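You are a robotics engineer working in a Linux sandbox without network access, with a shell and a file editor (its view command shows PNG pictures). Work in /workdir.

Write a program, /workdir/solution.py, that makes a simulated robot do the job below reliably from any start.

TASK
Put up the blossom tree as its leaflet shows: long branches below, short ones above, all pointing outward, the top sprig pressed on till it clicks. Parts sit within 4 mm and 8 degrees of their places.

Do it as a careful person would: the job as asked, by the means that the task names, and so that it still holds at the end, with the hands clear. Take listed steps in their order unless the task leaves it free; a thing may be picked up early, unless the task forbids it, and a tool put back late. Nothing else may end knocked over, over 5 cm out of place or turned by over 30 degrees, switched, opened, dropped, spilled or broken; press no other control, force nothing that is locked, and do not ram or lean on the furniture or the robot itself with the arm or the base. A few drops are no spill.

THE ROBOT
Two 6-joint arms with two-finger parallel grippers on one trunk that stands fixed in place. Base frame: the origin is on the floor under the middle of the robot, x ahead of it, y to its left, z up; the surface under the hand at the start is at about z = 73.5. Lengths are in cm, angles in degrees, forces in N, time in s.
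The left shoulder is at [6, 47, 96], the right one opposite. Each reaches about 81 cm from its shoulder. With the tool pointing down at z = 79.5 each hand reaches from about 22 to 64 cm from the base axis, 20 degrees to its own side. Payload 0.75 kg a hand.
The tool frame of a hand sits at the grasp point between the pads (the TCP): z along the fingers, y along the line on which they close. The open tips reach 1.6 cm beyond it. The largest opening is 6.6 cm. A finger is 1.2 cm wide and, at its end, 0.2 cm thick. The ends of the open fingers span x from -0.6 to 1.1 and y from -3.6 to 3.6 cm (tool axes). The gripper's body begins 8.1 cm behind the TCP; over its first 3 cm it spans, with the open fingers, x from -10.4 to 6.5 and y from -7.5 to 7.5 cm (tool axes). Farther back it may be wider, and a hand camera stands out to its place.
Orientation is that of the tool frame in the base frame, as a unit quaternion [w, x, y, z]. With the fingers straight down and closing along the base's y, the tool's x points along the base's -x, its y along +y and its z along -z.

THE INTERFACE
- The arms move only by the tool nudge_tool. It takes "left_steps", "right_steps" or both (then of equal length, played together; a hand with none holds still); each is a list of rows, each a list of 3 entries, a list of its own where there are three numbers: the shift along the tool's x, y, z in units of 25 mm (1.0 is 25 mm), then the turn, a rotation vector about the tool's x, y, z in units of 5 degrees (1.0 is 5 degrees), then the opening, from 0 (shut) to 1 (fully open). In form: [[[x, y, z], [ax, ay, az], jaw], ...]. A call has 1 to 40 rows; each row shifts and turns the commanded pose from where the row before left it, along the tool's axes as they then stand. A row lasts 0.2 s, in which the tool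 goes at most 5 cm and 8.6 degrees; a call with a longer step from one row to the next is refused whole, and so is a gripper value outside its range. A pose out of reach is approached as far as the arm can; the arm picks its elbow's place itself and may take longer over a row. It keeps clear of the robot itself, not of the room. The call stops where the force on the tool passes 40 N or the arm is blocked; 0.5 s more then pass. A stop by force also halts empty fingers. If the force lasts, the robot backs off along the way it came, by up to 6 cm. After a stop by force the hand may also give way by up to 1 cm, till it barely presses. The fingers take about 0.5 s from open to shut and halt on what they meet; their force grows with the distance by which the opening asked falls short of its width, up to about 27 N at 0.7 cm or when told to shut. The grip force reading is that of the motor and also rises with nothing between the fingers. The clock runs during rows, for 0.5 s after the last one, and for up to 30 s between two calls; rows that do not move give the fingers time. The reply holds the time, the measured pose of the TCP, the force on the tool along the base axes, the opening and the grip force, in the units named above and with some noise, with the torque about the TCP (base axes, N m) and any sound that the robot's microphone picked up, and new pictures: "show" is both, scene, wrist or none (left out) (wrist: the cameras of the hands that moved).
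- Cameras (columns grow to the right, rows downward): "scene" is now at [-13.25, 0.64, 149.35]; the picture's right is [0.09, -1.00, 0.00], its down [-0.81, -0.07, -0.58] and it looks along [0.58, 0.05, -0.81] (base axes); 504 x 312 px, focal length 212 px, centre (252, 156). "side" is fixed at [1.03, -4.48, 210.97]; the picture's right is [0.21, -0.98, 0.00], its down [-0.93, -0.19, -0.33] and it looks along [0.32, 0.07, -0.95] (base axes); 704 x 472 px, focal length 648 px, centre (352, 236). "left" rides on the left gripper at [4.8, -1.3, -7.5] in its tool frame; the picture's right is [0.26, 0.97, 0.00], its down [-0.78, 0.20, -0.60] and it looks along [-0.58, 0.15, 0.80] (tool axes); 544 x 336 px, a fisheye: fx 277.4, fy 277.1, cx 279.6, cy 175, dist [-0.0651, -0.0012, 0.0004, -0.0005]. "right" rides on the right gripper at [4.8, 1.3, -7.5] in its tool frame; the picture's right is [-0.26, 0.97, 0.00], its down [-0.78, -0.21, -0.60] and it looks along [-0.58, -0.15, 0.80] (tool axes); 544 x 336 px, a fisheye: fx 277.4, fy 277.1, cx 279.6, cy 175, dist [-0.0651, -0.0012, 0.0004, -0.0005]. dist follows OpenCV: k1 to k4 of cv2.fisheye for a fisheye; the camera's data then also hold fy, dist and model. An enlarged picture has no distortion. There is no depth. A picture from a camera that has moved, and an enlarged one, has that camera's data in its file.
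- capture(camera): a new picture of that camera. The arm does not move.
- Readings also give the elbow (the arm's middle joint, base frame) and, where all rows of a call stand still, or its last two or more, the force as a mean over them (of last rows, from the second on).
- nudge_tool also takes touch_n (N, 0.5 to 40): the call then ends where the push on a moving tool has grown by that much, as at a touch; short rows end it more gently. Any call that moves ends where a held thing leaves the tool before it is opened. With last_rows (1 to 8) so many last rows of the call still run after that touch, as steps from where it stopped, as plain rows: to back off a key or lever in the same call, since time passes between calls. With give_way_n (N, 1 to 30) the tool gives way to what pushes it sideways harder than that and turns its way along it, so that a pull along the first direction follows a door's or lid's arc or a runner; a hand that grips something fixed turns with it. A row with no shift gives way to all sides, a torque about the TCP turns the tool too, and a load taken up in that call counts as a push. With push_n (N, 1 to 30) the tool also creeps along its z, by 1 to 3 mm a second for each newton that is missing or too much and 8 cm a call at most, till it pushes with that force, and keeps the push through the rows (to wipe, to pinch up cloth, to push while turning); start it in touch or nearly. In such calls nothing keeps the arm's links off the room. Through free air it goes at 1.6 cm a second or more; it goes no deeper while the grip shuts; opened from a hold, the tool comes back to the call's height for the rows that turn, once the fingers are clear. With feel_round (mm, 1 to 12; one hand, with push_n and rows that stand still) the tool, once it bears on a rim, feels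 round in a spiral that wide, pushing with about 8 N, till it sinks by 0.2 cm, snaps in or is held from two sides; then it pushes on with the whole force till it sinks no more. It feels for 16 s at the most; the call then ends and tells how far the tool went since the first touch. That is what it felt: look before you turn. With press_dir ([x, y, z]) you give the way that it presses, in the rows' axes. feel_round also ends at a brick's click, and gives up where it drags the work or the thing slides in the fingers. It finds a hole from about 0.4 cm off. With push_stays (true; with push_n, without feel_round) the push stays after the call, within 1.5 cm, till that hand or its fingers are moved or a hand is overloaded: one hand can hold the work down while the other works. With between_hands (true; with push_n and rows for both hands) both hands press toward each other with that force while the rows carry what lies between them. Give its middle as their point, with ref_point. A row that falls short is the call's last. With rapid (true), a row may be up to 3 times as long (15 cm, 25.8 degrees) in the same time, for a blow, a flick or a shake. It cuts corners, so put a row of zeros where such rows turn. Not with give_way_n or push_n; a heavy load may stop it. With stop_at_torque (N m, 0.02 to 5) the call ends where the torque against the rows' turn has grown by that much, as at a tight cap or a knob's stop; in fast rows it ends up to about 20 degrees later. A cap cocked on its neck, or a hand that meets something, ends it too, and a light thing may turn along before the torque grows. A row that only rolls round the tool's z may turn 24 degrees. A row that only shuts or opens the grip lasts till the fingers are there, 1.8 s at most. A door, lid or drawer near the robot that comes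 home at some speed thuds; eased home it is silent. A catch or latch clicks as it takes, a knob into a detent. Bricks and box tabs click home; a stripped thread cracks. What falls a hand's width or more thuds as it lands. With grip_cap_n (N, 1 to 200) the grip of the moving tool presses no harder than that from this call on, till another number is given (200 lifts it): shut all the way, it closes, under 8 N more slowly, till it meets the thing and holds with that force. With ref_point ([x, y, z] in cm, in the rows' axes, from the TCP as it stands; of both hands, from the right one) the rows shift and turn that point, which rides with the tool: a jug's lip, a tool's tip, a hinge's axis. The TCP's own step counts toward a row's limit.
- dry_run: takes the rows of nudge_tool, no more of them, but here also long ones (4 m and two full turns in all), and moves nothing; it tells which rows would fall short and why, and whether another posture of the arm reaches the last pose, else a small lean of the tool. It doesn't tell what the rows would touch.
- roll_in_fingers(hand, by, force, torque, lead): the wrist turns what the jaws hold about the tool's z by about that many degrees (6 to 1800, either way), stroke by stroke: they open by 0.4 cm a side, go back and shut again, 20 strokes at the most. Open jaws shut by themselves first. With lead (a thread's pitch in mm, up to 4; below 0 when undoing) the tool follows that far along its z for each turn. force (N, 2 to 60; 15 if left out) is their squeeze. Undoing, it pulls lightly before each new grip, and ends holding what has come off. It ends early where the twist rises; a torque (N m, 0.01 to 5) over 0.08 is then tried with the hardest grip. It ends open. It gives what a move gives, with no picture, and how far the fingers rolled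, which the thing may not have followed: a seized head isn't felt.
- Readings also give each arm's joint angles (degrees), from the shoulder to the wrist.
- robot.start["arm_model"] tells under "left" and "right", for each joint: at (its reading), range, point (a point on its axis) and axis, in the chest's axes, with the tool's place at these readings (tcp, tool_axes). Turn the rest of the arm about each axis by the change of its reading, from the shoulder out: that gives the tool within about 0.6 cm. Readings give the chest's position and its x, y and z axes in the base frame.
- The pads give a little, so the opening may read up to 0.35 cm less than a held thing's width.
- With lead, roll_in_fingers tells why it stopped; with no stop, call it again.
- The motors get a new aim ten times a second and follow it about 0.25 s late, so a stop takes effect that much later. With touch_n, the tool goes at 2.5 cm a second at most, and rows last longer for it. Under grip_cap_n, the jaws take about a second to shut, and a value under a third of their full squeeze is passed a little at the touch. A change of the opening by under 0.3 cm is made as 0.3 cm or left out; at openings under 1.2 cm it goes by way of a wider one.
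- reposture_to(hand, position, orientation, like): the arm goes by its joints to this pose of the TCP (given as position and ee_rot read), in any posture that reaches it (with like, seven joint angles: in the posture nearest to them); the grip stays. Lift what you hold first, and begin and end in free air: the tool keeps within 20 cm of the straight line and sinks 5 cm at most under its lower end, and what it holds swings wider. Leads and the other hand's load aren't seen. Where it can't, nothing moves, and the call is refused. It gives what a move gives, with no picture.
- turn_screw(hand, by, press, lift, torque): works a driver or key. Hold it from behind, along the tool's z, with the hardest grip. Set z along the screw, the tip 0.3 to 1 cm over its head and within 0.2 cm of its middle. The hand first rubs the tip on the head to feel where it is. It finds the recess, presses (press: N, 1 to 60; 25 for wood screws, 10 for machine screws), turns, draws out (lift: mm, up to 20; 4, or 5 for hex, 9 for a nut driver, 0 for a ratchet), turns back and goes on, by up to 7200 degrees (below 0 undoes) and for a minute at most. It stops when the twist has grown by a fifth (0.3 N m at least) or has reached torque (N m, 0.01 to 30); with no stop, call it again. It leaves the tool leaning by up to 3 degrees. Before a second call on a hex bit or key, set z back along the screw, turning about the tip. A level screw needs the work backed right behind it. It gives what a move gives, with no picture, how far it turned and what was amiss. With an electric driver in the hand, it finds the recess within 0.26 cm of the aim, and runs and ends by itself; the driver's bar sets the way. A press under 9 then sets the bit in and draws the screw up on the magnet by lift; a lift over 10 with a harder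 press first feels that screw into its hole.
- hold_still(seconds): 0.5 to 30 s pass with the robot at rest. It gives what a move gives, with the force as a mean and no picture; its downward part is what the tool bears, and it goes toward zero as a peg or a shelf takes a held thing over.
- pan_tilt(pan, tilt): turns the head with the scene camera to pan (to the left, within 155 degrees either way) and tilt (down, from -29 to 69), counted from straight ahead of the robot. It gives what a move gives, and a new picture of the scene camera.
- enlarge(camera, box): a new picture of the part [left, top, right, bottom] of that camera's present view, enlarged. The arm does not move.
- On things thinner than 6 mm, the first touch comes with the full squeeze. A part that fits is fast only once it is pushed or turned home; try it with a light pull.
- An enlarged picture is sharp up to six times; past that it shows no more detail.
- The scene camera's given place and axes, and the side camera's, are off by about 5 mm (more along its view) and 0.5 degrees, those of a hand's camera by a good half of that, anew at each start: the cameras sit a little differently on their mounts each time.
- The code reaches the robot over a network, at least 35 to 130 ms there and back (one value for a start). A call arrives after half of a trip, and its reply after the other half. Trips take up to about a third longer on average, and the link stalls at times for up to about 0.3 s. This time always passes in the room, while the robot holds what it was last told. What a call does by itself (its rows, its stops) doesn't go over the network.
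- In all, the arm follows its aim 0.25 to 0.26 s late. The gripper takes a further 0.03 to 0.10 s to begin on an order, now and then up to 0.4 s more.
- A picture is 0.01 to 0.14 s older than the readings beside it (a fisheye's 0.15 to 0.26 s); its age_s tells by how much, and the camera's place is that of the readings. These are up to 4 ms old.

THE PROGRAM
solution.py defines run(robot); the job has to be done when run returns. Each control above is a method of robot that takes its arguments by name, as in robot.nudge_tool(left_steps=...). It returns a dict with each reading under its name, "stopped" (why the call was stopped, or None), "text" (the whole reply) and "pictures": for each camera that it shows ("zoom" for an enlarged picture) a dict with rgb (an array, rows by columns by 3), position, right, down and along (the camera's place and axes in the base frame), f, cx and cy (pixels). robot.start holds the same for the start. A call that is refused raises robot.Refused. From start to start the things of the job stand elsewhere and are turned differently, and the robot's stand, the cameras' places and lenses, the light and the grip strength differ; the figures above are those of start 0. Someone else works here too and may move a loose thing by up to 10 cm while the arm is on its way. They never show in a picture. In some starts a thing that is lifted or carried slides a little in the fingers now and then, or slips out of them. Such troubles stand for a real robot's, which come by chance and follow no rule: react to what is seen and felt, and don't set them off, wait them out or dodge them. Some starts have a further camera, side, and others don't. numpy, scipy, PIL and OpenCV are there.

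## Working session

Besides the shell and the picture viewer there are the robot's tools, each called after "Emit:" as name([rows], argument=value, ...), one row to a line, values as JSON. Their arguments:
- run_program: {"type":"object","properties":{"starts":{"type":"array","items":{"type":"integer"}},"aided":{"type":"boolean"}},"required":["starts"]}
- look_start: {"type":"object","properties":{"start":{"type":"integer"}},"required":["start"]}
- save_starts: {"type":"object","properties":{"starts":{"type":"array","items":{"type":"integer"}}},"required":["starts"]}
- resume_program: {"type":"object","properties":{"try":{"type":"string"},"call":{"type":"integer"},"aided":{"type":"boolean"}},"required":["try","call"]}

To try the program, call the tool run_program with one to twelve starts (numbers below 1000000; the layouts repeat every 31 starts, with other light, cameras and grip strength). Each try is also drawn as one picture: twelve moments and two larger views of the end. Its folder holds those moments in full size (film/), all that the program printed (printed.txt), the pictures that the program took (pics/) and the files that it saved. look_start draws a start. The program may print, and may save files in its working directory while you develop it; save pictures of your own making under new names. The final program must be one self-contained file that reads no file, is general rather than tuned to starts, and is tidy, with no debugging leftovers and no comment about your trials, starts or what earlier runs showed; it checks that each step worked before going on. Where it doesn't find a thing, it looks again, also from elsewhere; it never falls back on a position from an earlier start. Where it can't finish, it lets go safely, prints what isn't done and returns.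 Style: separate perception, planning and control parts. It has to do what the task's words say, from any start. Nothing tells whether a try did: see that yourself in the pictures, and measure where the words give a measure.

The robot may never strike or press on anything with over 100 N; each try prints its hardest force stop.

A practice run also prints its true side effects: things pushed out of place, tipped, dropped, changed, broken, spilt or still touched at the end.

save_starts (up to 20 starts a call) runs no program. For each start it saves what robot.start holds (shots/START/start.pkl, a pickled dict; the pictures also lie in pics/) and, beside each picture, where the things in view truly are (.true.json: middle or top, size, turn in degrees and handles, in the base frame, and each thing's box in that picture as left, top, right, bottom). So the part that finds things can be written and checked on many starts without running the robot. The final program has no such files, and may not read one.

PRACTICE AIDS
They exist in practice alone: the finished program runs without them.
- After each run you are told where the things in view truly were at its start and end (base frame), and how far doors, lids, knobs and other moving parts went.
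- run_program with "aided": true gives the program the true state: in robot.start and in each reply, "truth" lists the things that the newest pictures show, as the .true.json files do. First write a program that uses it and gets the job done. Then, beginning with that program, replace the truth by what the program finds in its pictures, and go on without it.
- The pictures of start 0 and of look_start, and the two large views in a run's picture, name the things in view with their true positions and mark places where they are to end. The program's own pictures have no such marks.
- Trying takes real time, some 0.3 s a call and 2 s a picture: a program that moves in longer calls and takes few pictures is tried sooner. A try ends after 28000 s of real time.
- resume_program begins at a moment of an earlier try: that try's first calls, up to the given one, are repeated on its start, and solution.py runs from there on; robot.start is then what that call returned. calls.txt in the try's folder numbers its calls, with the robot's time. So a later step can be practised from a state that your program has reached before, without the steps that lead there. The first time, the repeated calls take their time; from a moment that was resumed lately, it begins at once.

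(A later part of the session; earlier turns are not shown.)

```bash
cd /workdir; cat src/e_kit.py; cat dev/q.py; cat dev/probe.py
```

```text
from d_models import *

TABLE_TOP, BOARD_TOP, BOARD_HALF = 73.5, 74.4, (31.0, 27.5)
TRUNK_PEG, BRANCH_PEG, TRUNK_TOP, PIN_TOP = 2.87, 2.0, 15.5, 16.7
MOSS_TOP, CAP_WIDTH, KNOB_WIDTH = 4.97, 2.1, 1.4
SOCKETS = [turn(2, angle) @ shift(radius, 0, top) for angle, radius, top in
           [(45, 5, 8.3), (135, 5, 7.5), (225, 5, 8.5), (315, 5, 7.7), (0, 2.9, 12.7), (110, 2.9, 13.5), (-110, 2.9, 13.1)]]
HOLDERS = ([(-25.6 + 9.2 * k, 14.5, 1.52, 2.2) for k in range(4)] + [(-24.7 + 8.5 * k, -15.5, 1.52, 2.2) for k in range(3)]
           + [(-23.55, 0, 2.27, 2.9)])
STANDS = upright([(x, y, height, yaw) for x, y, _, height in HOLDERS[:-1] for yaw in (0, 90, 180, 270)])
BLOSSOMS = {
    "long": [(5.7, 0.4, 4.3, 1.0), (5.7, 0.0, 3.6, 1.2), (6.3, 0.8, 5.5, 1.1), (6.4, 0.5, 2.9, 1.1), (6.5, 0.1, 3.9, 1.7), (7.3, -1.3, 4.6, 1.2),
             (7.4, 1.2, 4.0, 1.3), (7.9, 2.2, 4.5, 0.8), (8.4, -0.2, 4.1, 1.2), (8.4, -2.1, 5.7, 0.8), (8.5, 1.2, 3.5, 0.6), (10.3, -0.5, 4.1, 0.8)],
    "short": [(3.6, -1.0, 3.5, 0.8), (3.7, 0.3, 4.5, 1.2), (3.9, 0.7, 5.6, 1.0), (4.2, -0.3, 3.5, 1.1), (4.4, 0.7, 3.5, 1.0), (4.8, -1.5, 4.2, 0.8),
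              (5.3, -1.4, 3.8, 0.6), (6.1, 1.1, 3.6, 0.6)],
    "sprig": [(-1.6, 0.0, 5.2, 1.0), (-0.4, -0.3, 5.8, 0.8), (0.1, -0.4, 6.6, 0.7), (0.1, 0.5, 6.5, 0.6), (0.1, 0.2, 4.8, 1.1), (1.9, -0.1, 5.3, 0.9)]}


def blossoms(name):
    return [ball(b[:3], b[3], "bloom") for b in BLOSSOMS[name]]


def pot_model():
    solids = [Solid([square(5.85, 0), square(5.85, 5.39)], "glaze"), Hollow(5.4, 5.399, 5.39 - MOSS_TOP, "moss", shift(z=5.39)),
              Hollow(0.945, 0.82, 0.14, "hole", shift(z=MOSS_TOP))]
    pieces = [block([0, 0, 2.2], [5.85, 5.85, 2.2], 0.1, "glaze"), block([0, 0, MOSS_TOP - 0.5], [5.4, 5.4, 0.5], 0.1, "moss")]
    pieces += [block(spin(2, a) @ [5.6, 0, 4.7], [0.25, 5.85, 0.7], 0.1, "glaze", spin(2, a)) for a in np.arange(4) * np.pi / 2]
    return Model("pot", solids, pieces, "moss", 0.5)


def trunk_model():
    solids = [Solid([square(0.595, 0), square(0.8, 0.42), square(0.8, TRUNK_PEG)], "peg"),
              Solid([circle(2.3, TRUNK_PEG, 20), circle(2.18, 3.07, 20)], "bark", joined=(1,)),
              Solid([circle(2.1, 3.1), circle(1.5, 4.7)], "bark", traced=False), Solid([circle(1.5, 4.7), circle(1.17, 12)], "bark", traced=False),
              Solid([circle(1.17, 12, 20), circle(1.045, TRUNK_TOP, 20)], "bark", joined=(0,)),
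              Solid([circle(0.4, TRUNK_TOP), circle(0.4, 16.38), circle(0.285, PIN_TOP)], "peg", creases=False)]
    pieces = [block([0, 0, 1.45], [0.8, 0.8, 1.45], 0.15, "peg"), rod([0, 0, 4.4], [0, 0, 7], 1.5, "bark"), rod([0, 0, 7], [0, 0, 11], 1.3, "bark"),
              rod([0, 0, 11], [0, 0, 14.4], 1.1, "bark"), rod([0, 0, 15.5], [0, 0, 16.3], 0.4, "peg")]
    pieces += [block([0, 0, 14.9], [0.85, 0.85, 0.6], 0.45, "bark", spin(2, a)) for a in (0, np.pi / 4)]
    pieces += [rod([0, 0, 3.5], end, 0.55, "bark") for end in circle(1.8, 3.4, 8)]
    for T in SOCKETS:
        root, elbow = np.r_[1.2 * unit(T[:2, 3]), T[2, 3] - 4.0], apply(T, [-0.2, 0, -2.8])
        solids += [Solid([square(0.728, -2.1), square(0.728, 0)], "socket", at=T), Hollow(0.533, 0.415, 0.12, "hole", T),
                   Solid([square(0.728, -2.5), square(0.728, -2.11)], "bark", traced=False, at=T)] + limb([root, elbow], [0.65, 0.55], traced=False)
        pieces += [block(apply(T, [0, 0, -1.1]), [0.73, 0.73, 1.1], 0.1, "socket", T[:3, :3]), rod(root, elbow, 0.62, "bark")]
    return Model("trunk", solids, pieces, "socket", 0.4)


def branch_model(name, bend, end):
    path = [[0.2, 0, 1.61], [bend, 0, 1.81], [end, 0, 2.6]]
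    bevel = [(0, 0.295), (0.04, 0.155), (0.155, 0.04), (0.31, 0)]
    rings = bevel + [(2.2 - z, inset) for z, inset in bevel[::-1]]
    solids = [Solid([square(0.28, -BRANCH_PEG), square(0.402, 0.25 - BRANCH_PEG), square(0.402, 0)], "peg"),
              Solid([square(0.7 - inset, z, 0.311 - inset) for z, inset in rings], "bark", creases=False)] + limb(path, [0.536, 0.49, 0.39])
    pieces = [block([0, 0, -0.95], [0.4, 0.4, 1.05], 0.2, "peg"), block([0, 0, 1.1], [0.7, 0.7, 1.1], 0.3, "bark"),
              rod(path[0], path[1], 0.52, "bark"), rod(path[1], path[2], 0.45, "bark")]
    return Model(name, solids, pieces + blossoms(name), "bloom")


def sprig_model():
    solids = [Solid([circle(1.047, 0, 24), circle(1.047, 2.2, 24), circle(0.42, 3.0, 24)], "bark")]
    pieces = [rod([0, 0, 1.05], [0, 0, 1.8], 1.05, "bark"), rod([0, 0, 2.6], [0, 0, 3.6], 0.4, "bark")]
    pieces += [rod(end * [-1, -1, 1], end, 0.4, "bark") for end in circle(0.65, 0.4, 8)[:4]]
    return Model("sprig", solids, pieces + blossoms("sprig"), "bloom")


def board_model():
    solids = [Solid([square(1, z) * [*BOARD_HALF, 1] for z in (TABLE_TOP - BOARD_TOP, 0)], "board", creases=False)]
    solids += [Solid([square(half, 0), square(half, height)], "holder", at=shift(x, y)) for x, y, half, height in HOLDERS]
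    return Model("board", solids, [block([0, 0, -2], [*BOARD_HALF, 2], 0, "board")])


POT, TRUNK, SPRIG, BOARD = pot_model(), trunk_model(), sprig_model(), board_model()
LONG, SHORT = branch_model("long", 2.6, 5.0), branch_model("short", 1.48, 2.75)
BLOCKS = Shape([block([x, y, height / 2], [half, half, height / 2]) for x, y, half, height in HOLDERS])
LEAFLET = Shape([block([14.6, 0, 13], [1.2, 22, 14.5], 0.5, R=spin(1, np.radians(15))), block([24, 0, 13], [7, 22, 14], 0.5)])
PRINTED_BLOSSOMS = Shape([block([15.6, 0, 15.5], [0.7, 20.5, 12], 0.5, R=spin(1, np.radians(15)))])
PLACES = [(LONG, T) for T in SOCKETS[:4]] + [(SHORT, T) for T in SOCKETS[4:]] + [(SPRIG, shift(z=TRUNK_TOP))]
TRUNK_SEATS = [turn(2, 90 * k) @ shift(z=2.27) for k in range(4)]
DEPTH = {"trunk": MOSS_TOP - TRUNK_SEATS[0][2, 3], "long": BRANCH_PEG, "short": BRANCH_PEG, "sprig": PIN_TOP - TRUNK_TOP}
TIPS = {"trunk": [0, 0, 0], "long": [0, 0, -BRANCH_PEG], "short": [0, 0, -BRANCH_PEG], "sprig": [0, 0, 0]}
LANDMARKS = {"long": [[0, 0, -1.5], [0, 0, -0.5], [0, 0, 0.6], [0, 0, 1.6], [1.7, 0, 1.7], [3.2, 0, 2.0]],
             "short": [[0, 0, -1.5], [0, 0, -0.5], [0, 0, 0.6], [0, 0, 1.6], [1.6, 0, 1.8]],
             "sprig": [[0, 0, 0.2], [0, 0, 1.2], [0, 0, 2.2]],
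             "trunk": [[0, 0, 1.0], [0, 0, 16]] + [T[:3, 3] for T in SOCKETS],
             "pot": np.r_[square(5.6, 5.6), [[0, 0, 5.2]]]}
from p1 import *
import probe,glob
from mont import mont
probe.log=lambda *a:None
ims=[]
for f in ['036_start162/dump/0555_parts.pkl','034_start106/dump/0547_parts.pkl']:
    E,views,a=probe.undump('runs/'+f); R=E.room
    for v in views:
        im=probe.draw(v,inv(R.belief.camera(v))@R.place(R.board),BOARD)
        uv=v.pixel(apply(inv(R.belief.camera(v))@R.place(R.board),[[-33,29,-1],[-33,-29,-1],[-8,0,3]])).astype(int)
        ims.append(cv2.resize(im[uv[2,1]:uv[:2,1].max(),uv[0,0]:uv[1,0]],None,fx=1.6,fy=1.6)); print(im.shape)
mont(ims,'/tmp/m2.png',1)
# instrumentation for practice runs: log file, overlays, checkpoints
import sys,os,time,pickle,io,traceback
import numpy as np, cv2
import n_job as K
from n_job import *
np.set_printoptions(precision=2,suppress=True,linewidth=200)
CENTRE={'long':[5.3,0,2.35],'short':[2.95,-.3,2.2],'sprig':[0,0,3.6],'trunk':[0,0,8.35],'pot':[0,0,2.7]}
S=dict(calls=0,t=0,n=0,truth=None,lengths=None,depth=0,reply=None)
def tilt_of(T): return np.degrees(np.arccos(np.clip(T[2, 2], -1, 1)))
def log(*a):
    with open('log.txt','a') as f: print(f"[{S['calls']} {S['t']:.0f}s]"+' '*S['depth'],*a,file=f)
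class Spy:
    def __init__(s,robot): s._r=robot; s.start=robot.start; s.Refused=robot.Refused
    def __getattr__(s,name):
        def call(**k):
            try: r=getattr(s._r,name)(**k)
            except s.Refused as e: S['calls']+=1; log('!! refused',name,e); raise
            S['calls']+=1; S['t']=r.get('time_s',S['t'])
            if r.get('truth'): S['truth']=r['truth']['things'] if isinstance(r['truth'],dict) else r['truth']
            if 'time_s' in r and name!='enlarge': S['reply']=r
            odd=[l for l in r['text'].splitlines() if l.startswith('heard')]
            if r['stopped'] or any('heard' in l for l in odd): log('!!',name,r['stopped'],' | '.join(odd)[:300])
            return r
        return call
def draw(v,T,model,im=None,col=(255,0,255)):
    if im is None: im=v.smooth[:,:,::-1].astype(np.uint8).copy()
    X=model.outline(inv(T)[:3,3],3/v.scale)[0]; Y=apply(T,X); Y=Y[Y[:,2]>3]
    for u in v.pixel(Y): cv2.circle(im,(int(round(u[0])),int(round(u[1]))),0,col,-1)
    return im
def overlay(room,views,bodies,good,tag,poses=None):
    ims=[]
    for v in views:
        im=v.smooth[:,:,::-1].astype(np.uint8).copy()
        for b in bodies:
            if room.known(b): draw(v,inv(room.belief.camera(v))@room.belief.place(b,v.joints),b.model,im,(255,0,255) if b in good else (255,255,0))
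        ims.append(im if len(views)==1 and v.camera=='scene' else cv2.resize(im,(int(im.shape[1]*440/im.shape[0]),440),interpolation=cv2.INTER_AREA))
    if ims: os.makedirs('ov',exist_ok=True); cv2.imwrite(f"ov/{S['calls']:04d}_{tag}.jpg",np.hstack(ims),[cv2.IMWRITE_JPEG_QUALITY,88])
def versus(body,T):
    if not S['truth']: return ''
    c=apply(T,CENTRE[body.model.name]); ts=[t for t in S['truth'] if body.model.name in t['name']]
    if not ts: return ''
    t=min(ts,key=lambda t:norm(c-t['centre'])); return f"truth d{c-t['centre']} tilt {tilt_of(T):.1f}|{t['tilt']} yaw {yaw_of(T):.1f}|{t['yaw']}"
_trace=Belief.trace
def trace(self,pairs,guesses,*a):
    out=_trace(self,pairs,guesses,*a)
    if S['lengths'] is None: S['lengths']=' '.join(f"{p[0].camera[0]}:{p[1].model.name[:2]} {l[0]:.0f}/{l[1]:.0f}" for p,l in zip(pairs,out[1]))
    return out
Belief.trace=trace
_vinit=View.__init__
def vinit(self,*a): _vinit(self,*a); self.args=a
View.__init__=vinit
def frozen(eyes,*a):
    f=io.BytesIO(); P(f).dump((eyes.room,a)); return f.getvalue()
def dump(state,views,tag):
    if S.get('offline'): return
    os.makedirs('dump',exist_ok=True)
    pickle.dump((state,[({**v.args[0],'rgb':cv2.imencode('.png',v.args[0]['rgb'])[1]},*v.args[1:]) for v in views]),open(f"dump/{S['calls']:04d}_{tag}.pkl",'wb'))
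def undump(file):
    class U(pickle.Unpickler):
        def persistent_load(s,k): return MODELS[k]
    state,views=pickle.load(open(file,'rb')); room,a=U(io.BytesIO(state)).load(); E=Eyes.__new__(Eyes); E.room=room; S['offline']=True
    return E,[View({**v[0],'rgb':cv2.imdecode(v[0]['rgb'],1)},*v[1:]) for v in views],a
_observe=Eyes.observe
def observe(self,views,*bodies):
    R=self.room; before=[R.place(b) for b in bodies]; S['lengths']=None; state=frozen(self,*bodies); out=_observe(self,views,*bodies)
    if len(out)<len(bodies) and not S.get('quiet'): dump(state,views,'lost')
    if not S.get('quiet'):
        log('obs',S['lengths'],'->',' '.join(f"{b.model.name} {apart(R.place(b),T,b.model.shape.middle)[0]:.2f}cm {apart(R.place(b),T)[1]:.1f}d {versus(b,R.place(b))}" if b in out else f'{b.model.name} LOST' for b,T in zip(bodies,before)))
        overlay(R,views,bodies,out,'_'.join(b.model.name for b in bodies))
    return out
Eyes.observe=observe
_find=Eyes.find_parts
def find_parts(self,views,*a,**k):
    R=self.room; old=[b for b in R.parts if b.sure]; dump(frozen(self,*a),views,'parts'); S['quiet']=True; _find(self,views,*a,**k); S['quiet']=False; new=[b for b in R.parts if b not in old or not b.sure]
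    log('parts',' '.join(f"{b.model.name[:2]}{R.middle(b).round().astype(int)[:2]}/{tilt_of(R.place(b)):.0f}{'' if b.sure else '?'}" for b in (new if not a else [b for b in new if norm(R.middle(b)-a[0])<10])),f'sure {sum(b.sure for b in R.parts)} of {len(R.parts)}')
    overlay(R,views,R.parts+([] if a else [R.pot,R.trunk]),[b for b in R.parts if b.sure],'parts')
Eyes.find_parts=find_parts
def short(a):
    if isinstance(a,Body): return a.model.name
    if isinstance(a,Model): return a.name
    if isinstance(a,Grasp): return f'site{a.site}'+'R'*a.rough
    if isinstance(a,Pick): return f'{short(a.body)} {a.hand} {short(a.grasp)} cost {a.cost:.1f}'
    if isinstance(a,set): return str([m.name for m in a])
    if isinstance(a,np.ndarray): return str(np.degrees(a).round().astype(int)) if a.shape==(6,) else ''
    return f'{a:.1f}' if isinstance(a,float) else str(a) if isinstance(a,(str,int,np.integer)) else ''
def traced(cls,*names):
    for name in names:
        def wrap_(f,name=name):
            def g(self,*a,**k):
                log(name,*[short(x) for x in a]); S['depth']+=1
                try: return f(self,*a,**k)
                finally: S['depth']-=1
            return g
        if hasattr(cls,name): setattr(cls,name,wrap_(getattr(cls,name)))
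_settle=Arm.settle
def settle(self,goal,away,point,*a,**k):
    e=apart(self.tool,goal,point); n=S['calls']; _settle(self,goal,away,point,*a,**k); f=apart(self.tool,goal,point); log(f"settle {e[0]:.2f} {e[1]:.1f}d -> {f[0]:.2f} {f[1]:.1f}d in {S['calls']-n}")
Arm.settle=settle
_slide=Arm.slide
def slide(self,goal,*a,**k):
    try: _slide(self,goal,*a,**k)
    finally:
        e=apart(self.tool,goal)
        if e[0]>.45 or sys._getframe(1).f_code.co_name=='come_up' and 'free' in k: log('slide',sys._getframe(1).f_code.co_name,apply(inv(goal),self.tool[:3,3]),f'{e[1]:.1f}d F',S['reply'][self.hand+'_ft_force'])
Arm.slide=slide
_grip=Arm.grip
def grip(self,opening,*a,**k):
    out=_grip(self,opening,*a,**k)
    if opening==0: log('shut',self.hand,out,S['reply'][self.hand+'_gripper_force'])
    return out
Arm.grip=grip
_compare=Skills.compare
def compare(self,body,seat):
    out=_compare(self,body,seat); R=self.room; d=inv(R.place(R.host(body.model))@seat)@R.place(body)
    log('offset',self.offset(body,seat),np.degrees(rotvec(d[:3,:3])).round(1),'F',body.hand and S['reply'][body.hand+'_ft_force']); return out
Skills.compare=compare
_follow=Arm.follow
def follow(self,*a,**k):
    _follow(self,*a,**k)
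    if k.get('force'): log('press',k['force'][1][2],'F',S['reply'][self.hand+'_ft_force'],self.tool[:3,3])
Arm.follow=follow
_init=Setback.__init__
def init(self,*a): _init(self,*a); log('SETBACK',*a)
Setback.__init__=init
for _n in ('best_put','takes','seats','endangered'):
    def _w(f,n=_n):
        def g(self,*a,**k):
            t=time.process_time(); o=f(self,*a,**k)
            if n!='endangered' or o: log(n,f'{o[0]:.1f}' if n=='best_put' else f'{o.min():.1f}' if n=='takes' else [(b.model.name,self.room.middle(b).round()) for b in o] if n=='endangered' else np.array([x[0] for x in o])[:4])
            return o
        return g
    setattr(Planner,_n,_w(getattr(Planner,_n)))
MODELS={m.name:m for m in (POT,TRUNK,SPRIG,BOARD,LONG,SHORT)}
class P(pickle.Pickler):
    def persistent_id(s,o): return o.name if isinstance(o,Model) else 'robot' if type(o) is Link else None
def save(job,tag=''):
    job.eyes.lenses={c:{**l,'rgb':np.zeros(l['rgb'].shape[:2]+(0,))} for c,l in job.eyes.lenses.items()}
    os.makedirs('ck',exist_ok=True); P(open(f"ck/{S['calls']}.pkl",'wb')).dump(job)
def restore(file,robot=None):
    link=robot and Link(Spy(robot),None)
    class U(pickle.Unpickler):
        def persistent_load(s,k): return link if k=='robot' else MODELS[k]
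    S['calls']=int(os.path.basename(file)[:-4]); J=U(open(file,'rb')).load()
    if link: link.room=J.room
    return J
_command=Arm.command
def command(self,aims,pace=1.0,rest=0,**k):
    b=(self.aim.copy(),self.read.copy(),self.extra.copy(),S['t'])
    try: return _command(self,aims,pace,rest,**k)
    finally:
        F=S['reply'][self.hand+'_ft_force']
        if norm(F)>16: log('force',self.hand,F,sys._getframe(2).f_code.co_name)
        with open('cmds.pkl','ab') as f: pickle.dump(dict(hand=self.hand,aims=np.array(aims),aim0=b[0],read0=b[1],extra=b[2],t0=b[3],read=self.read.copy(),t=S['t'],call=S['calls'],rest=rest,by=sys._getframe(1).f_code.co_name,force=F),f)
Arm.command=command
_anchor=Arm.anchor
def anchor(self): log('anchor',self.hand,np.degrees(self.extra)); _anchor(self)
Arm.anchor=anchor
traced(Moves,'park','retreat'); traced(Skills,'pick_up','measure','hand_over','insert','lay_down','fix','enter','draw_out','push_in','slide_tree','revisit','poke'); Planner.pokes_left=12; Job.recounts=0; traced(Job,'survey','inspect','search','stand_clear')
_advance=Job.advance
def advance(self): save(self); log('---- step',short(self.room.due()),f'cpu {time.process_time():.0f}'); _advance(self)
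Job.advance=advance
def main(robot,resume=None,prepare=None):
    t0=time.time(); J=restore(resume,robot) if resume else Job(Spy(robot)); J.surveyed=False
    try:
        if not resume: J.swing_aside()
        if prepare: prepare(J)
        J.work(); print('DONE')
    except (Impasse,Setback) as e: print('Giving up',e); J.give_up()
    except Exception as e: log(traceback.format_exc()); print(repr(e))
    save(J); R=J.room
    print('off',' '.join('%.2f/%.1f'%(apart(T,PLACES[k][1])[0],tilt_of(T) if k==7 else apart(T,PLACES[k][1])[1]) for k,T in sorted(R.mounted.items())),'cpu',round(time.process_time()),'wall',round(time.time()-t0))
```

```bash
cd /workdir; cat src/l_plan.py
```

```text
from operator import attrgetter
from k_control import *

HAND_OVER, DETOUR, NO_WAY, AWKWARD, BLOCKED, BURIED = 3.0, 12.0, 36.0, 6.0, 15.0, 9.0
LIFT, HOVER, POKE, MOST_SLIDES, MOST_POKES = 3.0, 1.2, 4.0, 5, 12
COST = attrgetter("cost")


def strain(q, slack=0.0):
    """Drawback of working in these postures; infinite near a limit or with a straight wrist."""
    margin = np.degrees(np.concatenate([np.minimum(q - JOINT_LOW, JOINT_HIGH - q), np.abs(q[..., 4:5]) - np.radians(5)], -1))
    cost = (1.5 * np.square(np.maximum(1 - margin / 18, 0)) + 2 * np.maximum(2.5 - margin, 0)).sum(-1)
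    return np.where(margin.min(-1) < 2.5 - 2 * slack, np.inf, cost)


def action_costs(hand, now, things, tools, widths, slack=0.0):
    """For rows of tool poses to go through, with the fingers opened for a width: the drawback and the first posture."""
    q = np.moveaxis(inverse(hand, tools), -2, 1)
    cost = strain(q, slack).max(-1) + np.where(np.ptp(q, axis=2).max(-1) > 0.7, np.inf, travel(now, q[:, :, 0]) / 250)
    q, cost = q[np.arange(len(q)), cost.argmin(1)], cost.min(1)
    gap, least = np.ones(len(q)), 0.15 - 0.2 * slack
    for width in np.unique(widths):
        reach, balls = Reach(hand, things, width + PLAY), padded(width + PLAY)
        for moment in range(tools.shape[1]):
            rows = np.flatnonzero((widths == width) & (gap > least) & np.isfinite(cost))
            if len(rows):
                gap[rows] = np.minimum(gap[rows], clearance(things, carry(tools[rows, moment], balls), 1.0))
                if moment in (0, tools.shape[1] - 1):
                    gap[rows] = np.minimum(gap[rows], reach.arm_gap(q[rows, moment], 1.5) - 0.3)
    return np.where(gap > least, cost + 2.5 * (1 - gap) ** 2 + 25 * np.maximum(0.15 - gap, 0), np.inf), q[:, 0]


def coming(tools):
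    """The tool poses of a grasp: backed off, half way, lifted, and at the thing."""
    return np.stack([tools @ shift(z=-BACK), tools @ shift(z=-BACK / 2), shift(z=LIFT) @ tools, tools], 1)


def leaving(tools, high):
    """The tool poses of a release: that high over the place, half way, backed off, half way, and at the place."""
    return np.stack([shift(z=high) @ tools, shift(z=high / 2) @ tools, tools @ shift(z=-BACK), tools @ shift(z=-BACK / 2), tools], 1)


def tree(trunk, filled):
    """Shapes and poses of a trunk with these places filled."""
    return [(TRUNK.shape, trunk)] + [(PLACES[index][0].shape, trunk @ PLACES[index][1]) for index in filled]


def pushed(model, T, point, stroke):
    """Where a lying part ends when this point of it is pushed along a level stroke."""
    balls = carry(T, model.shape.balls)
    levers, weights = np.r_[balls[:, :3], [point]] * [1, 1, 0], balls[:, 3] ** 2
    levers -= np.average(levers[:-1], 0, weights)
    squares = np.square(levers).sum(1)
    return moved(T, np.r_[stroke, np.cross(levers[-1], stroke) / (np.average(squares[:-1], 0, weights) + squares[-1])], point)


class Pick(NamedTuple):
    """A way to get at a thing; with a stroke, the fingers don't grip it but push it, to where it is expected to end."""
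    cost: float
    body: Body = None
    hand: str = None
    grasp: Grasp = None
    posture: np.ndarray = None
    stroke: np.ndarray = None
    end: np.ndarray = None


class Slide(NamedTuple):
    """A move of the whole tree over the board, its first straight leg, and the loose parts in its way."""
    cost: float
    leg: np.ndarray
    whole: np.ndarray
    struck: set


NO_SLIDE = Slide(0.0, np.eye(4), np.eye(4), set())


class Planner:
    """Chooses parts, grasps, hand-overs and seats, each by the least drawback."""

    def __init__(self, room):
        self.room, self.misses, self.slide, self.slides_left, self.pokes_left = room, [], NO_SLIDE, MOST_SLIDES, MOST_POKES

    def scenery(self, *without):
        """All but the arms; the fingertips may brush the board."""
        return self.room.things(without) + self.room.furniture(sunk=0.3)

    def all_puts(self, model, things, seat, slack=0.0):
        """The drawback of each firm grasp (columns) of each hand (rows) for setting a part on its seat."""
        grasps = grasps_for(model)
        tools, widths = leaving(seat @ grasps.tool[:grasps.firm], DEPTH[model.name] + HOVER), grasps.width[:grasps.firm]
        own = np.where(on_peg(model, grasps.point), np.inf, grasps.cost)[:grasps.firm]
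        return np.array([action_costs(hand, self.room.posture(hand), things, tools, widths, slack)[0] for hand in HANDS]) + own

    def ease(self, pot, trunk, places, filled):
        """The least drawback of filling each of these places of a tree that stands so."""
        things = [(POT.shape, pot)] + self.room.furniture()
        return np.array([min(self.all_puts(PLACES[index][0], things + tree(trunk, set(filled) - {index}), trunk @ PLACES[index][1]).min(), BLOCKED)
                         for index in places])

    def seats(self, model):
        """Where the next part of this kind may go: the drawback, and the pose in its host's frame."""
        room, pot = self.room, self.room.place(self.room.pot)
        if model is TRUNK:
            costs = np.array([self.ease(pot, pot @ seat, range(4, 8), range(7)).sum() for seat in TRUNK_SEATS])
            return list(zip(0.5 * (costs - costs.min()), TRUNK_SEATS))
        if model is SPRIG:
            return [(0.0, PLACES[-1][1] @ turn(2, angle)) for angle in range(0, 360, 24)]
        free, trunk = [k for k, place in enumerate(PLACES) if place[0] is model and k not in room.mounted], room.place(room.trunk)
        loss = self.ease(pot, trunk, free, [*room.mounted, *free]) - self.ease(pot, trunk, free, room.mounted)
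        return [(loss.max() - own, PLACES[k][1]) for own, k in zip(loss, free)]

    def outlook(self, model, seats, without):
        """The drawback still to come, with hand-overs, once a hand (rows) has a part with a firm grasp (columns)."""
        grasps, things, host = grasps_for(model), self.scenery(*without), self.room.place(self.room.host(model))
        for slack in (0.0, 0.7):
            ahead = np.min([drawback + self.all_puts(model, things, host @ seat, slack) for drawback, seat in seats], 0)
            if np.isfinite(ahead).any():
                break
        for _ in range(3):
            ahead = np.minimum(ahead, HAND_OVER + 0.5 * grasps.cost[:grasps.firm] + (grasps.pairs + ahead[::-1, None]).min(-1))
        return ahead

    def pick_costs(self, model, T, things, slack=1.0):
        """The drawback, and the first posture, of each grasp (columns) of each hand (rows) for a part that lies so."""
        grasps = grasps_for(model)
        cost, q = zip(*(action_costs(hand, self.room.posture(hand), things, coming(T @ grasps.tool), grasps.width, slack) for hand in HANDS))
        return np.array(cost) + 0.3 * grasps.cost, np.array(q)

    def missed(self, body):
        """How many picks have been begun, and not finished, where this thing is."""
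        return sum(norm(spot - self.room.middle(body)) < 3 for spot in self.misses)

    def best_pick(self, bodies, ahead=None, slack=1.0):
        """The best way to take one of the bodies; a grasp with no way onward serves to lay it down anew."""
        picks = [Pick(np.inf)]
        for body in bodies:
            grasps, T, things = grasps_for(body.model), self.room.place(body), self.scenery(body)
            cost, q = self.pick_costs(body.model, T, things, slack)
            cost[:, :grasps.firm] += 2 * DETOUR if ahead is None else np.minimum(ahead, 2 * DETOUR)
            cost[:, grasps.firm:] += 2 * DETOUR
            if self.room.plugged(body):
                levers, straight_wrist = np.linalg.norm(grasps.point[:, :2], axis=1), np.maximum(1 - np.abs(q[..., 4]) / 0.45, 0)
                cost += 0.8 * levers + 20 * (levers > 0.5) * straight_wrist
            cost += 4 * (self.room.gap(body.model, shift(z=LIFT) @ T, [body]) < -0.3)
            cost += RANDOM.uniform(1, 3, cost.shape) * self.missed(body)
            side, k = np.unravel_index(cost.argmin(), cost.shape)
            picks.append(Pick(cost[side, k], body, HANDS[side], grasps.each[k], q[side, k]))
        return min(picks, key=COST)

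    def firm_pick(self, body):
        pick = self.best_pick([body], 0.0)
        if not pick.body or pick.grasp.rough:
            raise Setback(f"the {body.model.name} can't be got at")
        return pick

    def grown(self, model):
        """The tree as it will stand once all parts of this kind are on it."""
        room = self.room
        trunk = room.place(room.trunk) if room.planted else room.place(room.pot) @ TRUNK_SEATS[0]
        return tree(trunk, range({TRUNK: 0, LONG: 4}.get(model, 7)))

    def access(self, model, T, things, ahead=0.0):
        """The least drawback of a grasp on a part that lies so among these things."""
        costs, firm = self.pick_costs(model, T, things)[0], grasps_for(model).firm
        return min((costs[:, :firm] + ahead).min(), costs[:, firm:].min(initial=NO_WAY) + np.min(ahead) + DETOUR, NO_WAY)

    def near_parts(self):
        room = self.room
        return [part for part in room.loose() if part.sure and norm((room.middle(part) - room.middle(room.pot))[:2]) < 28]

    def endangered(self, model):
        """The loose parts that will be hard to get at once all parts of this kind are on the tree."""
        room, grown, near = self.room, self.grown(model), self.near_parts()
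        losses = [np.ptp([self.access(part.model, room.place(part), self.scenery(part) + more) for more in ([], grown)]) for part in near]
        return [near[k] for k in np.argsort(losses)[::-1] if losses[k] > 2.5]

    def next_pick(self):
        """What to take next, and whether it is only to be moved aside."""
        room, model = self.room, self.room.due()
        if pick := room.planted and self.plan_slide() or self.plan_poke():
            return pick, True
        due = [room.trunk] if model is TRUNK else [part for part in room.loose() if part.sure and part.model is model]
        endangered = self.endangered(model)
        urgent = [part for part in endangered if part in due][:1]
        for part in endangered:
            if part not in urgent and (pick := self.best_pick([part])).body:
                return pick, True
        ahead = self.outlook(model, self.seats(model), due * (model is TRUNK))
        for bodies in (urgent, due):
            if (pick := self.best_pick(bodies, ahead)).body:
                return pick, False
        for body in due:
            for part in room.loose():
                if part is not body and part.sure and self.hinders(part, body) and (pick := self.best_pick([part])).body:
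                    return pick, True
        return self.best_pick(due, ahead, slack=1.5 + 0.5 * RANDOM.random()), False

    def hinders(self, part, body):
        return np.isfinite(self.pick_costs(body.model, self.room.place(body), self.scenery(body, part))[0]).any()

    def moved_tree(self, move):
        return [(shape, move @ T) for shape, T in self.room.things(self.room.parts)]

    def awkwardness(self, move):
        """How hard the free places are to fill, after this move of the whole tree."""
        room = self.room
        pot, trunk = move @ room.place(room.pot), move @ room.place(room.trunk)
        costs = [self.ease(pot, trunk, [k], range(4 if k < 4 else 7))[0] for k in range(len(PLACES)) if k not in room.mounted]
        return 0.7 * max(costs) + 0.3 * np.mean(costs)

    def burdens(self, move):
        """How hard each part near the tree is to get at, after this move of the whole tree."""
        things = self.moved_tree(move) + self.room.furniture(sunk=0.3)
        return np.array([self.access(part.model, self.room.place(part), things) for part in self.near_parts()])

    def legs(self, before, turns):
        """The straight slides of the whole tree, from where an earlier move has taken it, that keep it on the board and off the holders."""
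        room = self.room
        pot, board = before @ room.place(room.pot), room.place(room.board)
        balls = np.concatenate([carry(T, shape.balls) for shape, T in self.moved_tree(before)])

        def clear(gaps):
            return (gaps >= np.minimum(gaps[0] + np.linspace(-0.1, 0.6, len(gaps)), 0.6)).all()

        for far, heading, yaw in grid((4.4, 8, 12), range(60, 301, 30), turns):
            step = np.r_[spin(2, np.radians(heading)) @ [far, 0, 0], 0, 0, np.radians(yaw)]
            moves = np.array([moved(np.eye(4), t * step, pot[:3, 3]) for t in np.linspace(0, 1, 8)])
            swept, inside = carry(moves, balls), (BOARD_HALF - np.abs((inv(board) @ moves @ pot)[:, :2, 3])).min(1)
            if clear(clearance(room.furniture()[2:], swept)) and inside.min() > min(inside[0] - 0.5, 6):
                struck = {part for part in room.loose() if not clear(clearance([(part.model.shape, room.place(part))], swept))}
                yield Slide(0.25 * far + 0.01 * abs(yaw), moves[-1], moves[-1] @ before, struck)

    def detours(self):
        """Slides in two legs, one for each place that they lead to."""
        slides = [Slide(first.cost + second.cost, first.leg, second.whole, first.struck | second.struck)
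                  for first in self.legs(np.eye(4), [0]) for second in self.legs(first.whole, [0])]
        pot = self.room.middle(self.room.pot)
        return {tuple(apply(slide.whole, pot) // 4): slide for slide in sorted(slides, key=COST, reverse=True)}.values()

    def gainful(self, slides):
        """Of these slides, best first, those that are worth their trouble; they also count the parts that they would bury as struck."""
        now, burdens, near, options = self.awkwardness(np.eye(4)), self.burdens(np.eye(4)), self.near_parts(), []
        buried = burdens == NO_WAY
        for slide in slides:
            relief, after = now - self.awkwardness(slide.whole), self.burdens(slide.whole)
            hindering = slide.struck | {part for part, loss in zip(near, after - burdens) if loss > 2.5}
            gain = (relief if now >= AWKWARD else min(relief, 0)) + BURIED * (after[buried] < NO_WAY).sum() - slide.cost - 0.7 * len(hindering)
            if gain > 0 and not any(part in slide.struck for part, lost in zip(near, buried) if lost):
                options.append(slide._replace(cost=-gain, struck=hindering))
        return sorted(options, key=COST)

    def plan_slide(self):
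        """If the tree stands too far off, or buries a part: a pick of its trunk to slide it by, or of a part in the way of that."""
        room, self.slide = self.room, NO_SLIDE
        if not self.slides_left or self.awkwardness(np.eye(4)) < AWKWARD and NO_WAY not in self.burdens(np.eye(4)):
            return None
        trunk, grasps = room.place(room.trunk), grasps_for(TRUNK)
        cost, q = self.pick_costs(TRUNK, trunk, self.scenery(room.trunk))
        for slide in self.gainful(self.legs(np.eye(4), (-20, 0, 20))) or self.gainful(self.detours()):
            things = [thing for thing in self.moved_tree(slide.leg) if thing[0] is not TRUNK.shape] + room.furniture()
            total = cost + self.pick_costs(TRUNK, slide.leg @ trunk, things)[0] + 0.5 * grasps.point[:, 2]
            side, k = np.unravel_index(total.argmin(), total.shape)
            pick = self.best_pick(slide.struck) if slide.struck else Pick(total[side, k], room.trunk, HANDS[side], grasps.each[k], q[side, k])
            if np.isfinite(total[side, k]) and pick.body:
                self.slide = slide
                return pick
        return None

    def strokes(self, body, count=40000):
        """Ways to set the fingertips down beside a lying part and draw them through it, easiest first."""
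        room, T, tools = self.room, self.room.place(body), all_turns()[all_turns()[:, 2, 2] < -0.55]
        balls, fingertips = carry(T, body.model.shape.balls), carry(tools, gripper(PLAY).balls[gripper(PLAY).balls[:, 2] > 0])
        floor = (balls[:, 2] - balls[:, 3]).min() - room.floor_gap(body.model, T[None])[0]
        tools[:, :3, 3] = -1.6 * tools[:, :3, 2]
        tools[:, 2, 3] = floor + 0.45 - (fingertips[..., 2] - fingertips[..., 3]).min(-1)
        tools, targets = RANDOM.choice(tools, count), RANDOM.choice(balls[balls[:, 2] < balls[:, 2].min() + 1.2], count)
        headings, runs = spin(2, RANDOM.uniform(0, 2 * np.pi, count))[..., 0], targets[:, 3:] + RANDOM.uniform(1, 4, (count, 1))
        tools[:, :2, 3] += (targets[:, :3] - runs * headings)[:, :2]
        strokes, picks = (runs + POKE - 1) * headings, []
        for hand in HANDS:
            rows = np.flatnonzero(in_range(inverse(hand, tools)).any(1))[:4000]
            swept = np.stack([tools[rows]] * 4 + [tools[rows] @ shift(z=-BACK)], 1)
            swept[:, :, :3, 3] += np.array([0, 0.33, 0.67, 1, 1])[:, None] * strokes[rows, None]
            (come, postures), (sweep, _) = (action_costs(hand, room.posture(hand), things, poses, np.zeros(len(rows)), 1.0)
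                                            for things, poses in ((self.scenery(), coming(tools[rows])), (self.scenery(body), swept)))
            picks += [Pick(cost, body, hand, Grasp(inv(T) @ tools[k], 0.0, apply(inv(T) @ tools[k], UP)), q, strokes[k],
                           pushed(body.model, T, targets[k, :3], POKE * headings[k]))
                      for k, cost, q in zip(rows, come + sweep, postures) if np.isfinite(cost)]
        return sorted(picks, key=COST)

    def plight(self, part, end):
        """Drawback of pushing a part to a pose: for being far off, near the board's edge or near other things, and for running into them."""
        room, start, shape = self.room, self.room.place(part), part.model.shape
        gaps = clearance(room.things([part]) + room.furniture()[2:], carry(np.array([start, blend(start, end, 0.5), end]), shape.balls))
        far = min(norm(end[:3, 3] - shoulder) for shoulder in SHOULDER.values())
        beyond = (np.abs(apply(inv(room.place(room.board)) @ end, shape.middle)[:2]) - BOARD_HALF).max()
        return max(far - 55, 0) + 2 * max(beyond + 5, 0) - gaps[2] + NO_WAY * (gaps.min() < min(gaps[0], 0) - 0.2)

    def best_poke(self, part, things):
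        picks = [pick._replace(cost=0.3 * pick.cost + self.plight(part, pick.end)) for pick in self.strokes(part)[:600]]
        picks = [pick._replace(cost=pick.cost + 0.5 * self.access(part.model, pick.end, things)) for pick in sorted(picks, key=COST)[:40]]
        return min(picks, key=COST, default=Pick(np.inf))

    def plan_poke(self):
        """If a part lies where it can't be gripped: a push that leaves it better placed."""
        room, things = self.room, self.moved_tree(np.eye(4)) + self.room.furniture(sunk=0.3)
        for part in room.loose() if self.pokes_left else ():
            if part.sure and not room.plugged(part) and self.access(part.model, room.place(part), things) == NO_WAY:
                if (pick := self.best_poke(part, things)).cost < self.plight(part, room.place(part)) + 0.5 * NO_WAY:
                    return pick
        return None

    def best_put(self, body, seats):
        """For a part as it is held: the drawback, the seat, and the posture over it."""
        room, (drawbacks, poses) = self.room, map(np.array, zip(*seats))
        tools = room.place(room.host(body.model)) @ poses @ inv(room.belief.value[body])
        cost, q = action_costs(body.hand, room.posture(body.hand), self.scenery(body), leaving(tools, DEPTH[body.model.name] + HOVER),
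                               np.full(len(seats), body.grasp.width), slack=1.0)
        cost += drawbacks + body.failures * RANDOM.uniform(0, 3, len(cost))
        return cost.min(), poses[cost.argmin()], q[cost.argmin()]

    def takes(self, body, ahead):
        """The drawback of each firm grasp with which the other hand could take the part over."""
        grasps, hold = grasps_for(body.model), inv(self.room.belief.value[body])
        onward = ahead[HANDS.index(OTHER[body.hand])]
        cost = HAND_OVER + grasps.beside(hold, body.grasp.width, np.isfinite(onward) & grasps.apart_from(apply(hold, [0, 0, 0.9]))) + onward
        return cost + body.failures * RANDOM.uniform(0, 1.5, len(cost))

    def meeting(self, body, grasp):
        """Postures, over the board and low, in which one hand offers the part and the other comes up to it."""
        room, giver, taker = self.room, body.hand, OTHER[body.hand]
        board, things, T = room.place(room.board), self.scenery(body), np.tile(all_turns(), (4, 1, 1))
        spots = RANDOM.uniform([-30, -24, 9], [0, 24, 36], (len(T), 3))
        T[:, :3, 3] = apply(board, spots) - apply(T, [body.model.shape.middle])[:, 0]
        giving, taking = T @ inv(room.belief.value[body]), T @ grasp.tool
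        cost = 0.05 * spots[:, 2] + 0.12 * np.maximum(-22 - spots[:, 0], 0)
        for hand, tools in ((giver, giving), (taker, taking)):
            q = inverse(hand, tools)
            cost = cost + (strain(q) + travel(room.posture(hand), q) / 150).min(1)
        order = np.argsort(cost)[:min(800, np.isfinite(cost).sum())]
        order = order[clearance(things, carry(T[order], body.model.shape.balls)) > SAFE_GAP + 0.5] if len(order) else order
        if not len(order):
            return None
        backed = [np.stack([tools[order] @ shift(z=-back) for back in backs], 1) for tools, backs in ((giving, (0, BACK)), (taking, (BACK, 0)))]
        (give, offered), (take, poised) = (action_costs(hand, room.posture(hand), things, tools, np.full(len(order), width))
                                           for hand, tools, width in zip((giver, taker), backed, (body.grasp.width, grasp.width)))
        total = cost[order] + give + take
        for k in np.argsort(total)[:min(20, np.isfinite(total).sum())]:
            gaps = [Reach(hand, things + [(arm_shape(OTHER[hand], other), np.eye(4))], 2).gap(q)
                    for hand, q, other in ((giver, offered[k], poised[k]), (taker, poised[k], offered[k]))]
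            if min(gaps) > 1.5:
                return offered[k], poised[k]
        return None

    def open_spots(self, body):
        """Ways to lay a held part flat on the board, clear of the rest: drawbacks, its poses, and the postures over them."""
        room, model, hand = self.room, body.model, body.hand
        balls = carry(all_turns(), model.shape.balls)
        lowest = (balls[..., 2] - balls[..., 3]).min(-1)
        weight = np.average(balls[..., 2], -1, model.shape.balls[:, 3] ** 2) - lowest
        turns = RANDOM.integers(len(weight), size=12000)
        T, cost = all_turns()[turns], 3 * (weight - weight.min())[turns]
        T[:, :2, 3] = RANDOM.uniform([-28, -25], [8, 25], (len(T), 2)) - apply(T, [model.shape.middle])[:, 0, :2]
        T[:, 2, 3] = 0.1 - lowest[turns]
        on_board = (np.abs(apply(T, model.shape.balls[:, :3])[..., :2]) < np.array(BOARD_HALF) - 1.5).all((1, 2))
        T, others = room.place(room.board) @ T, room.things([body]) + room.furniture()[2:]
        cost += np.where(on_board, 0, np.inf) + strain(inverse(hand, T @ inv(room.belief.value[body]))).min(1)
        if room.known(room.pot):
            pots = apply(np.array([self.slide.leg, self.slide.whole]), [room.middle(room.pot)])[:, 0, :2]
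            cost += 0.4 * np.maximum(22 - np.linalg.norm(apply(T, [model.shape.middle])[..., :2] - pots, axis=-1).min(1), 0)
        T, cost = T[np.argsort(cost)[:1500]], np.sort(cost)[:1500]
        gap = clearance(others, carry(T, model.shape.balls))
        action, q = action_costs(hand, room.posture(hand), self.scenery(body), leaving(T @ inv(room.belief.value[body]), LIFT),
                                 np.full(len(T), body.grasp.width), slack=0.5)
        cost += action + np.where(gap > 0.7, 3 - gap, np.inf)
        if not np.isfinite(cost).any():
            raise Setback(f"there is no room to lay the {model.name} down")
        return cost, T, q

    def waiting_place(self, body):
        """A posture over an open spot, if possible where the other hand's camera can come."""
        cost, T, q = self.open_spots(body)
        return q[(cost + 0.1 * np.abs(T[:, 1, 3]) + RANDOM.uniform(0, 2, len(cost))).argmin()]

    def resting_place(self, body):
        """The posture over an open spot from which the part is easily taken on its way again."""
        room, model, (cost, T, q) = self.room, body.model, self.open_spots(body)
        if not (room.known(room.pot) and room.known(room.trunk)):
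            return q[cost.argmin()]
        ahead = self.outlook(model, self.seats(model), [body]) if model is room.due() else 0.0
        things = self.scenery(body) + [(shape, self.slide.whole @ T) for shape, T in self.grown(SPRIG) if model is not TRUNK]
        tried = np.argsort(cost + RANDOM.uniform(0, 5, len(cost)))[:min(30, np.isfinite(cost).sum())]
        return q[min(tried, key=lambda k: cost[k] + self.access(model, T[k], things, ahead))]
```

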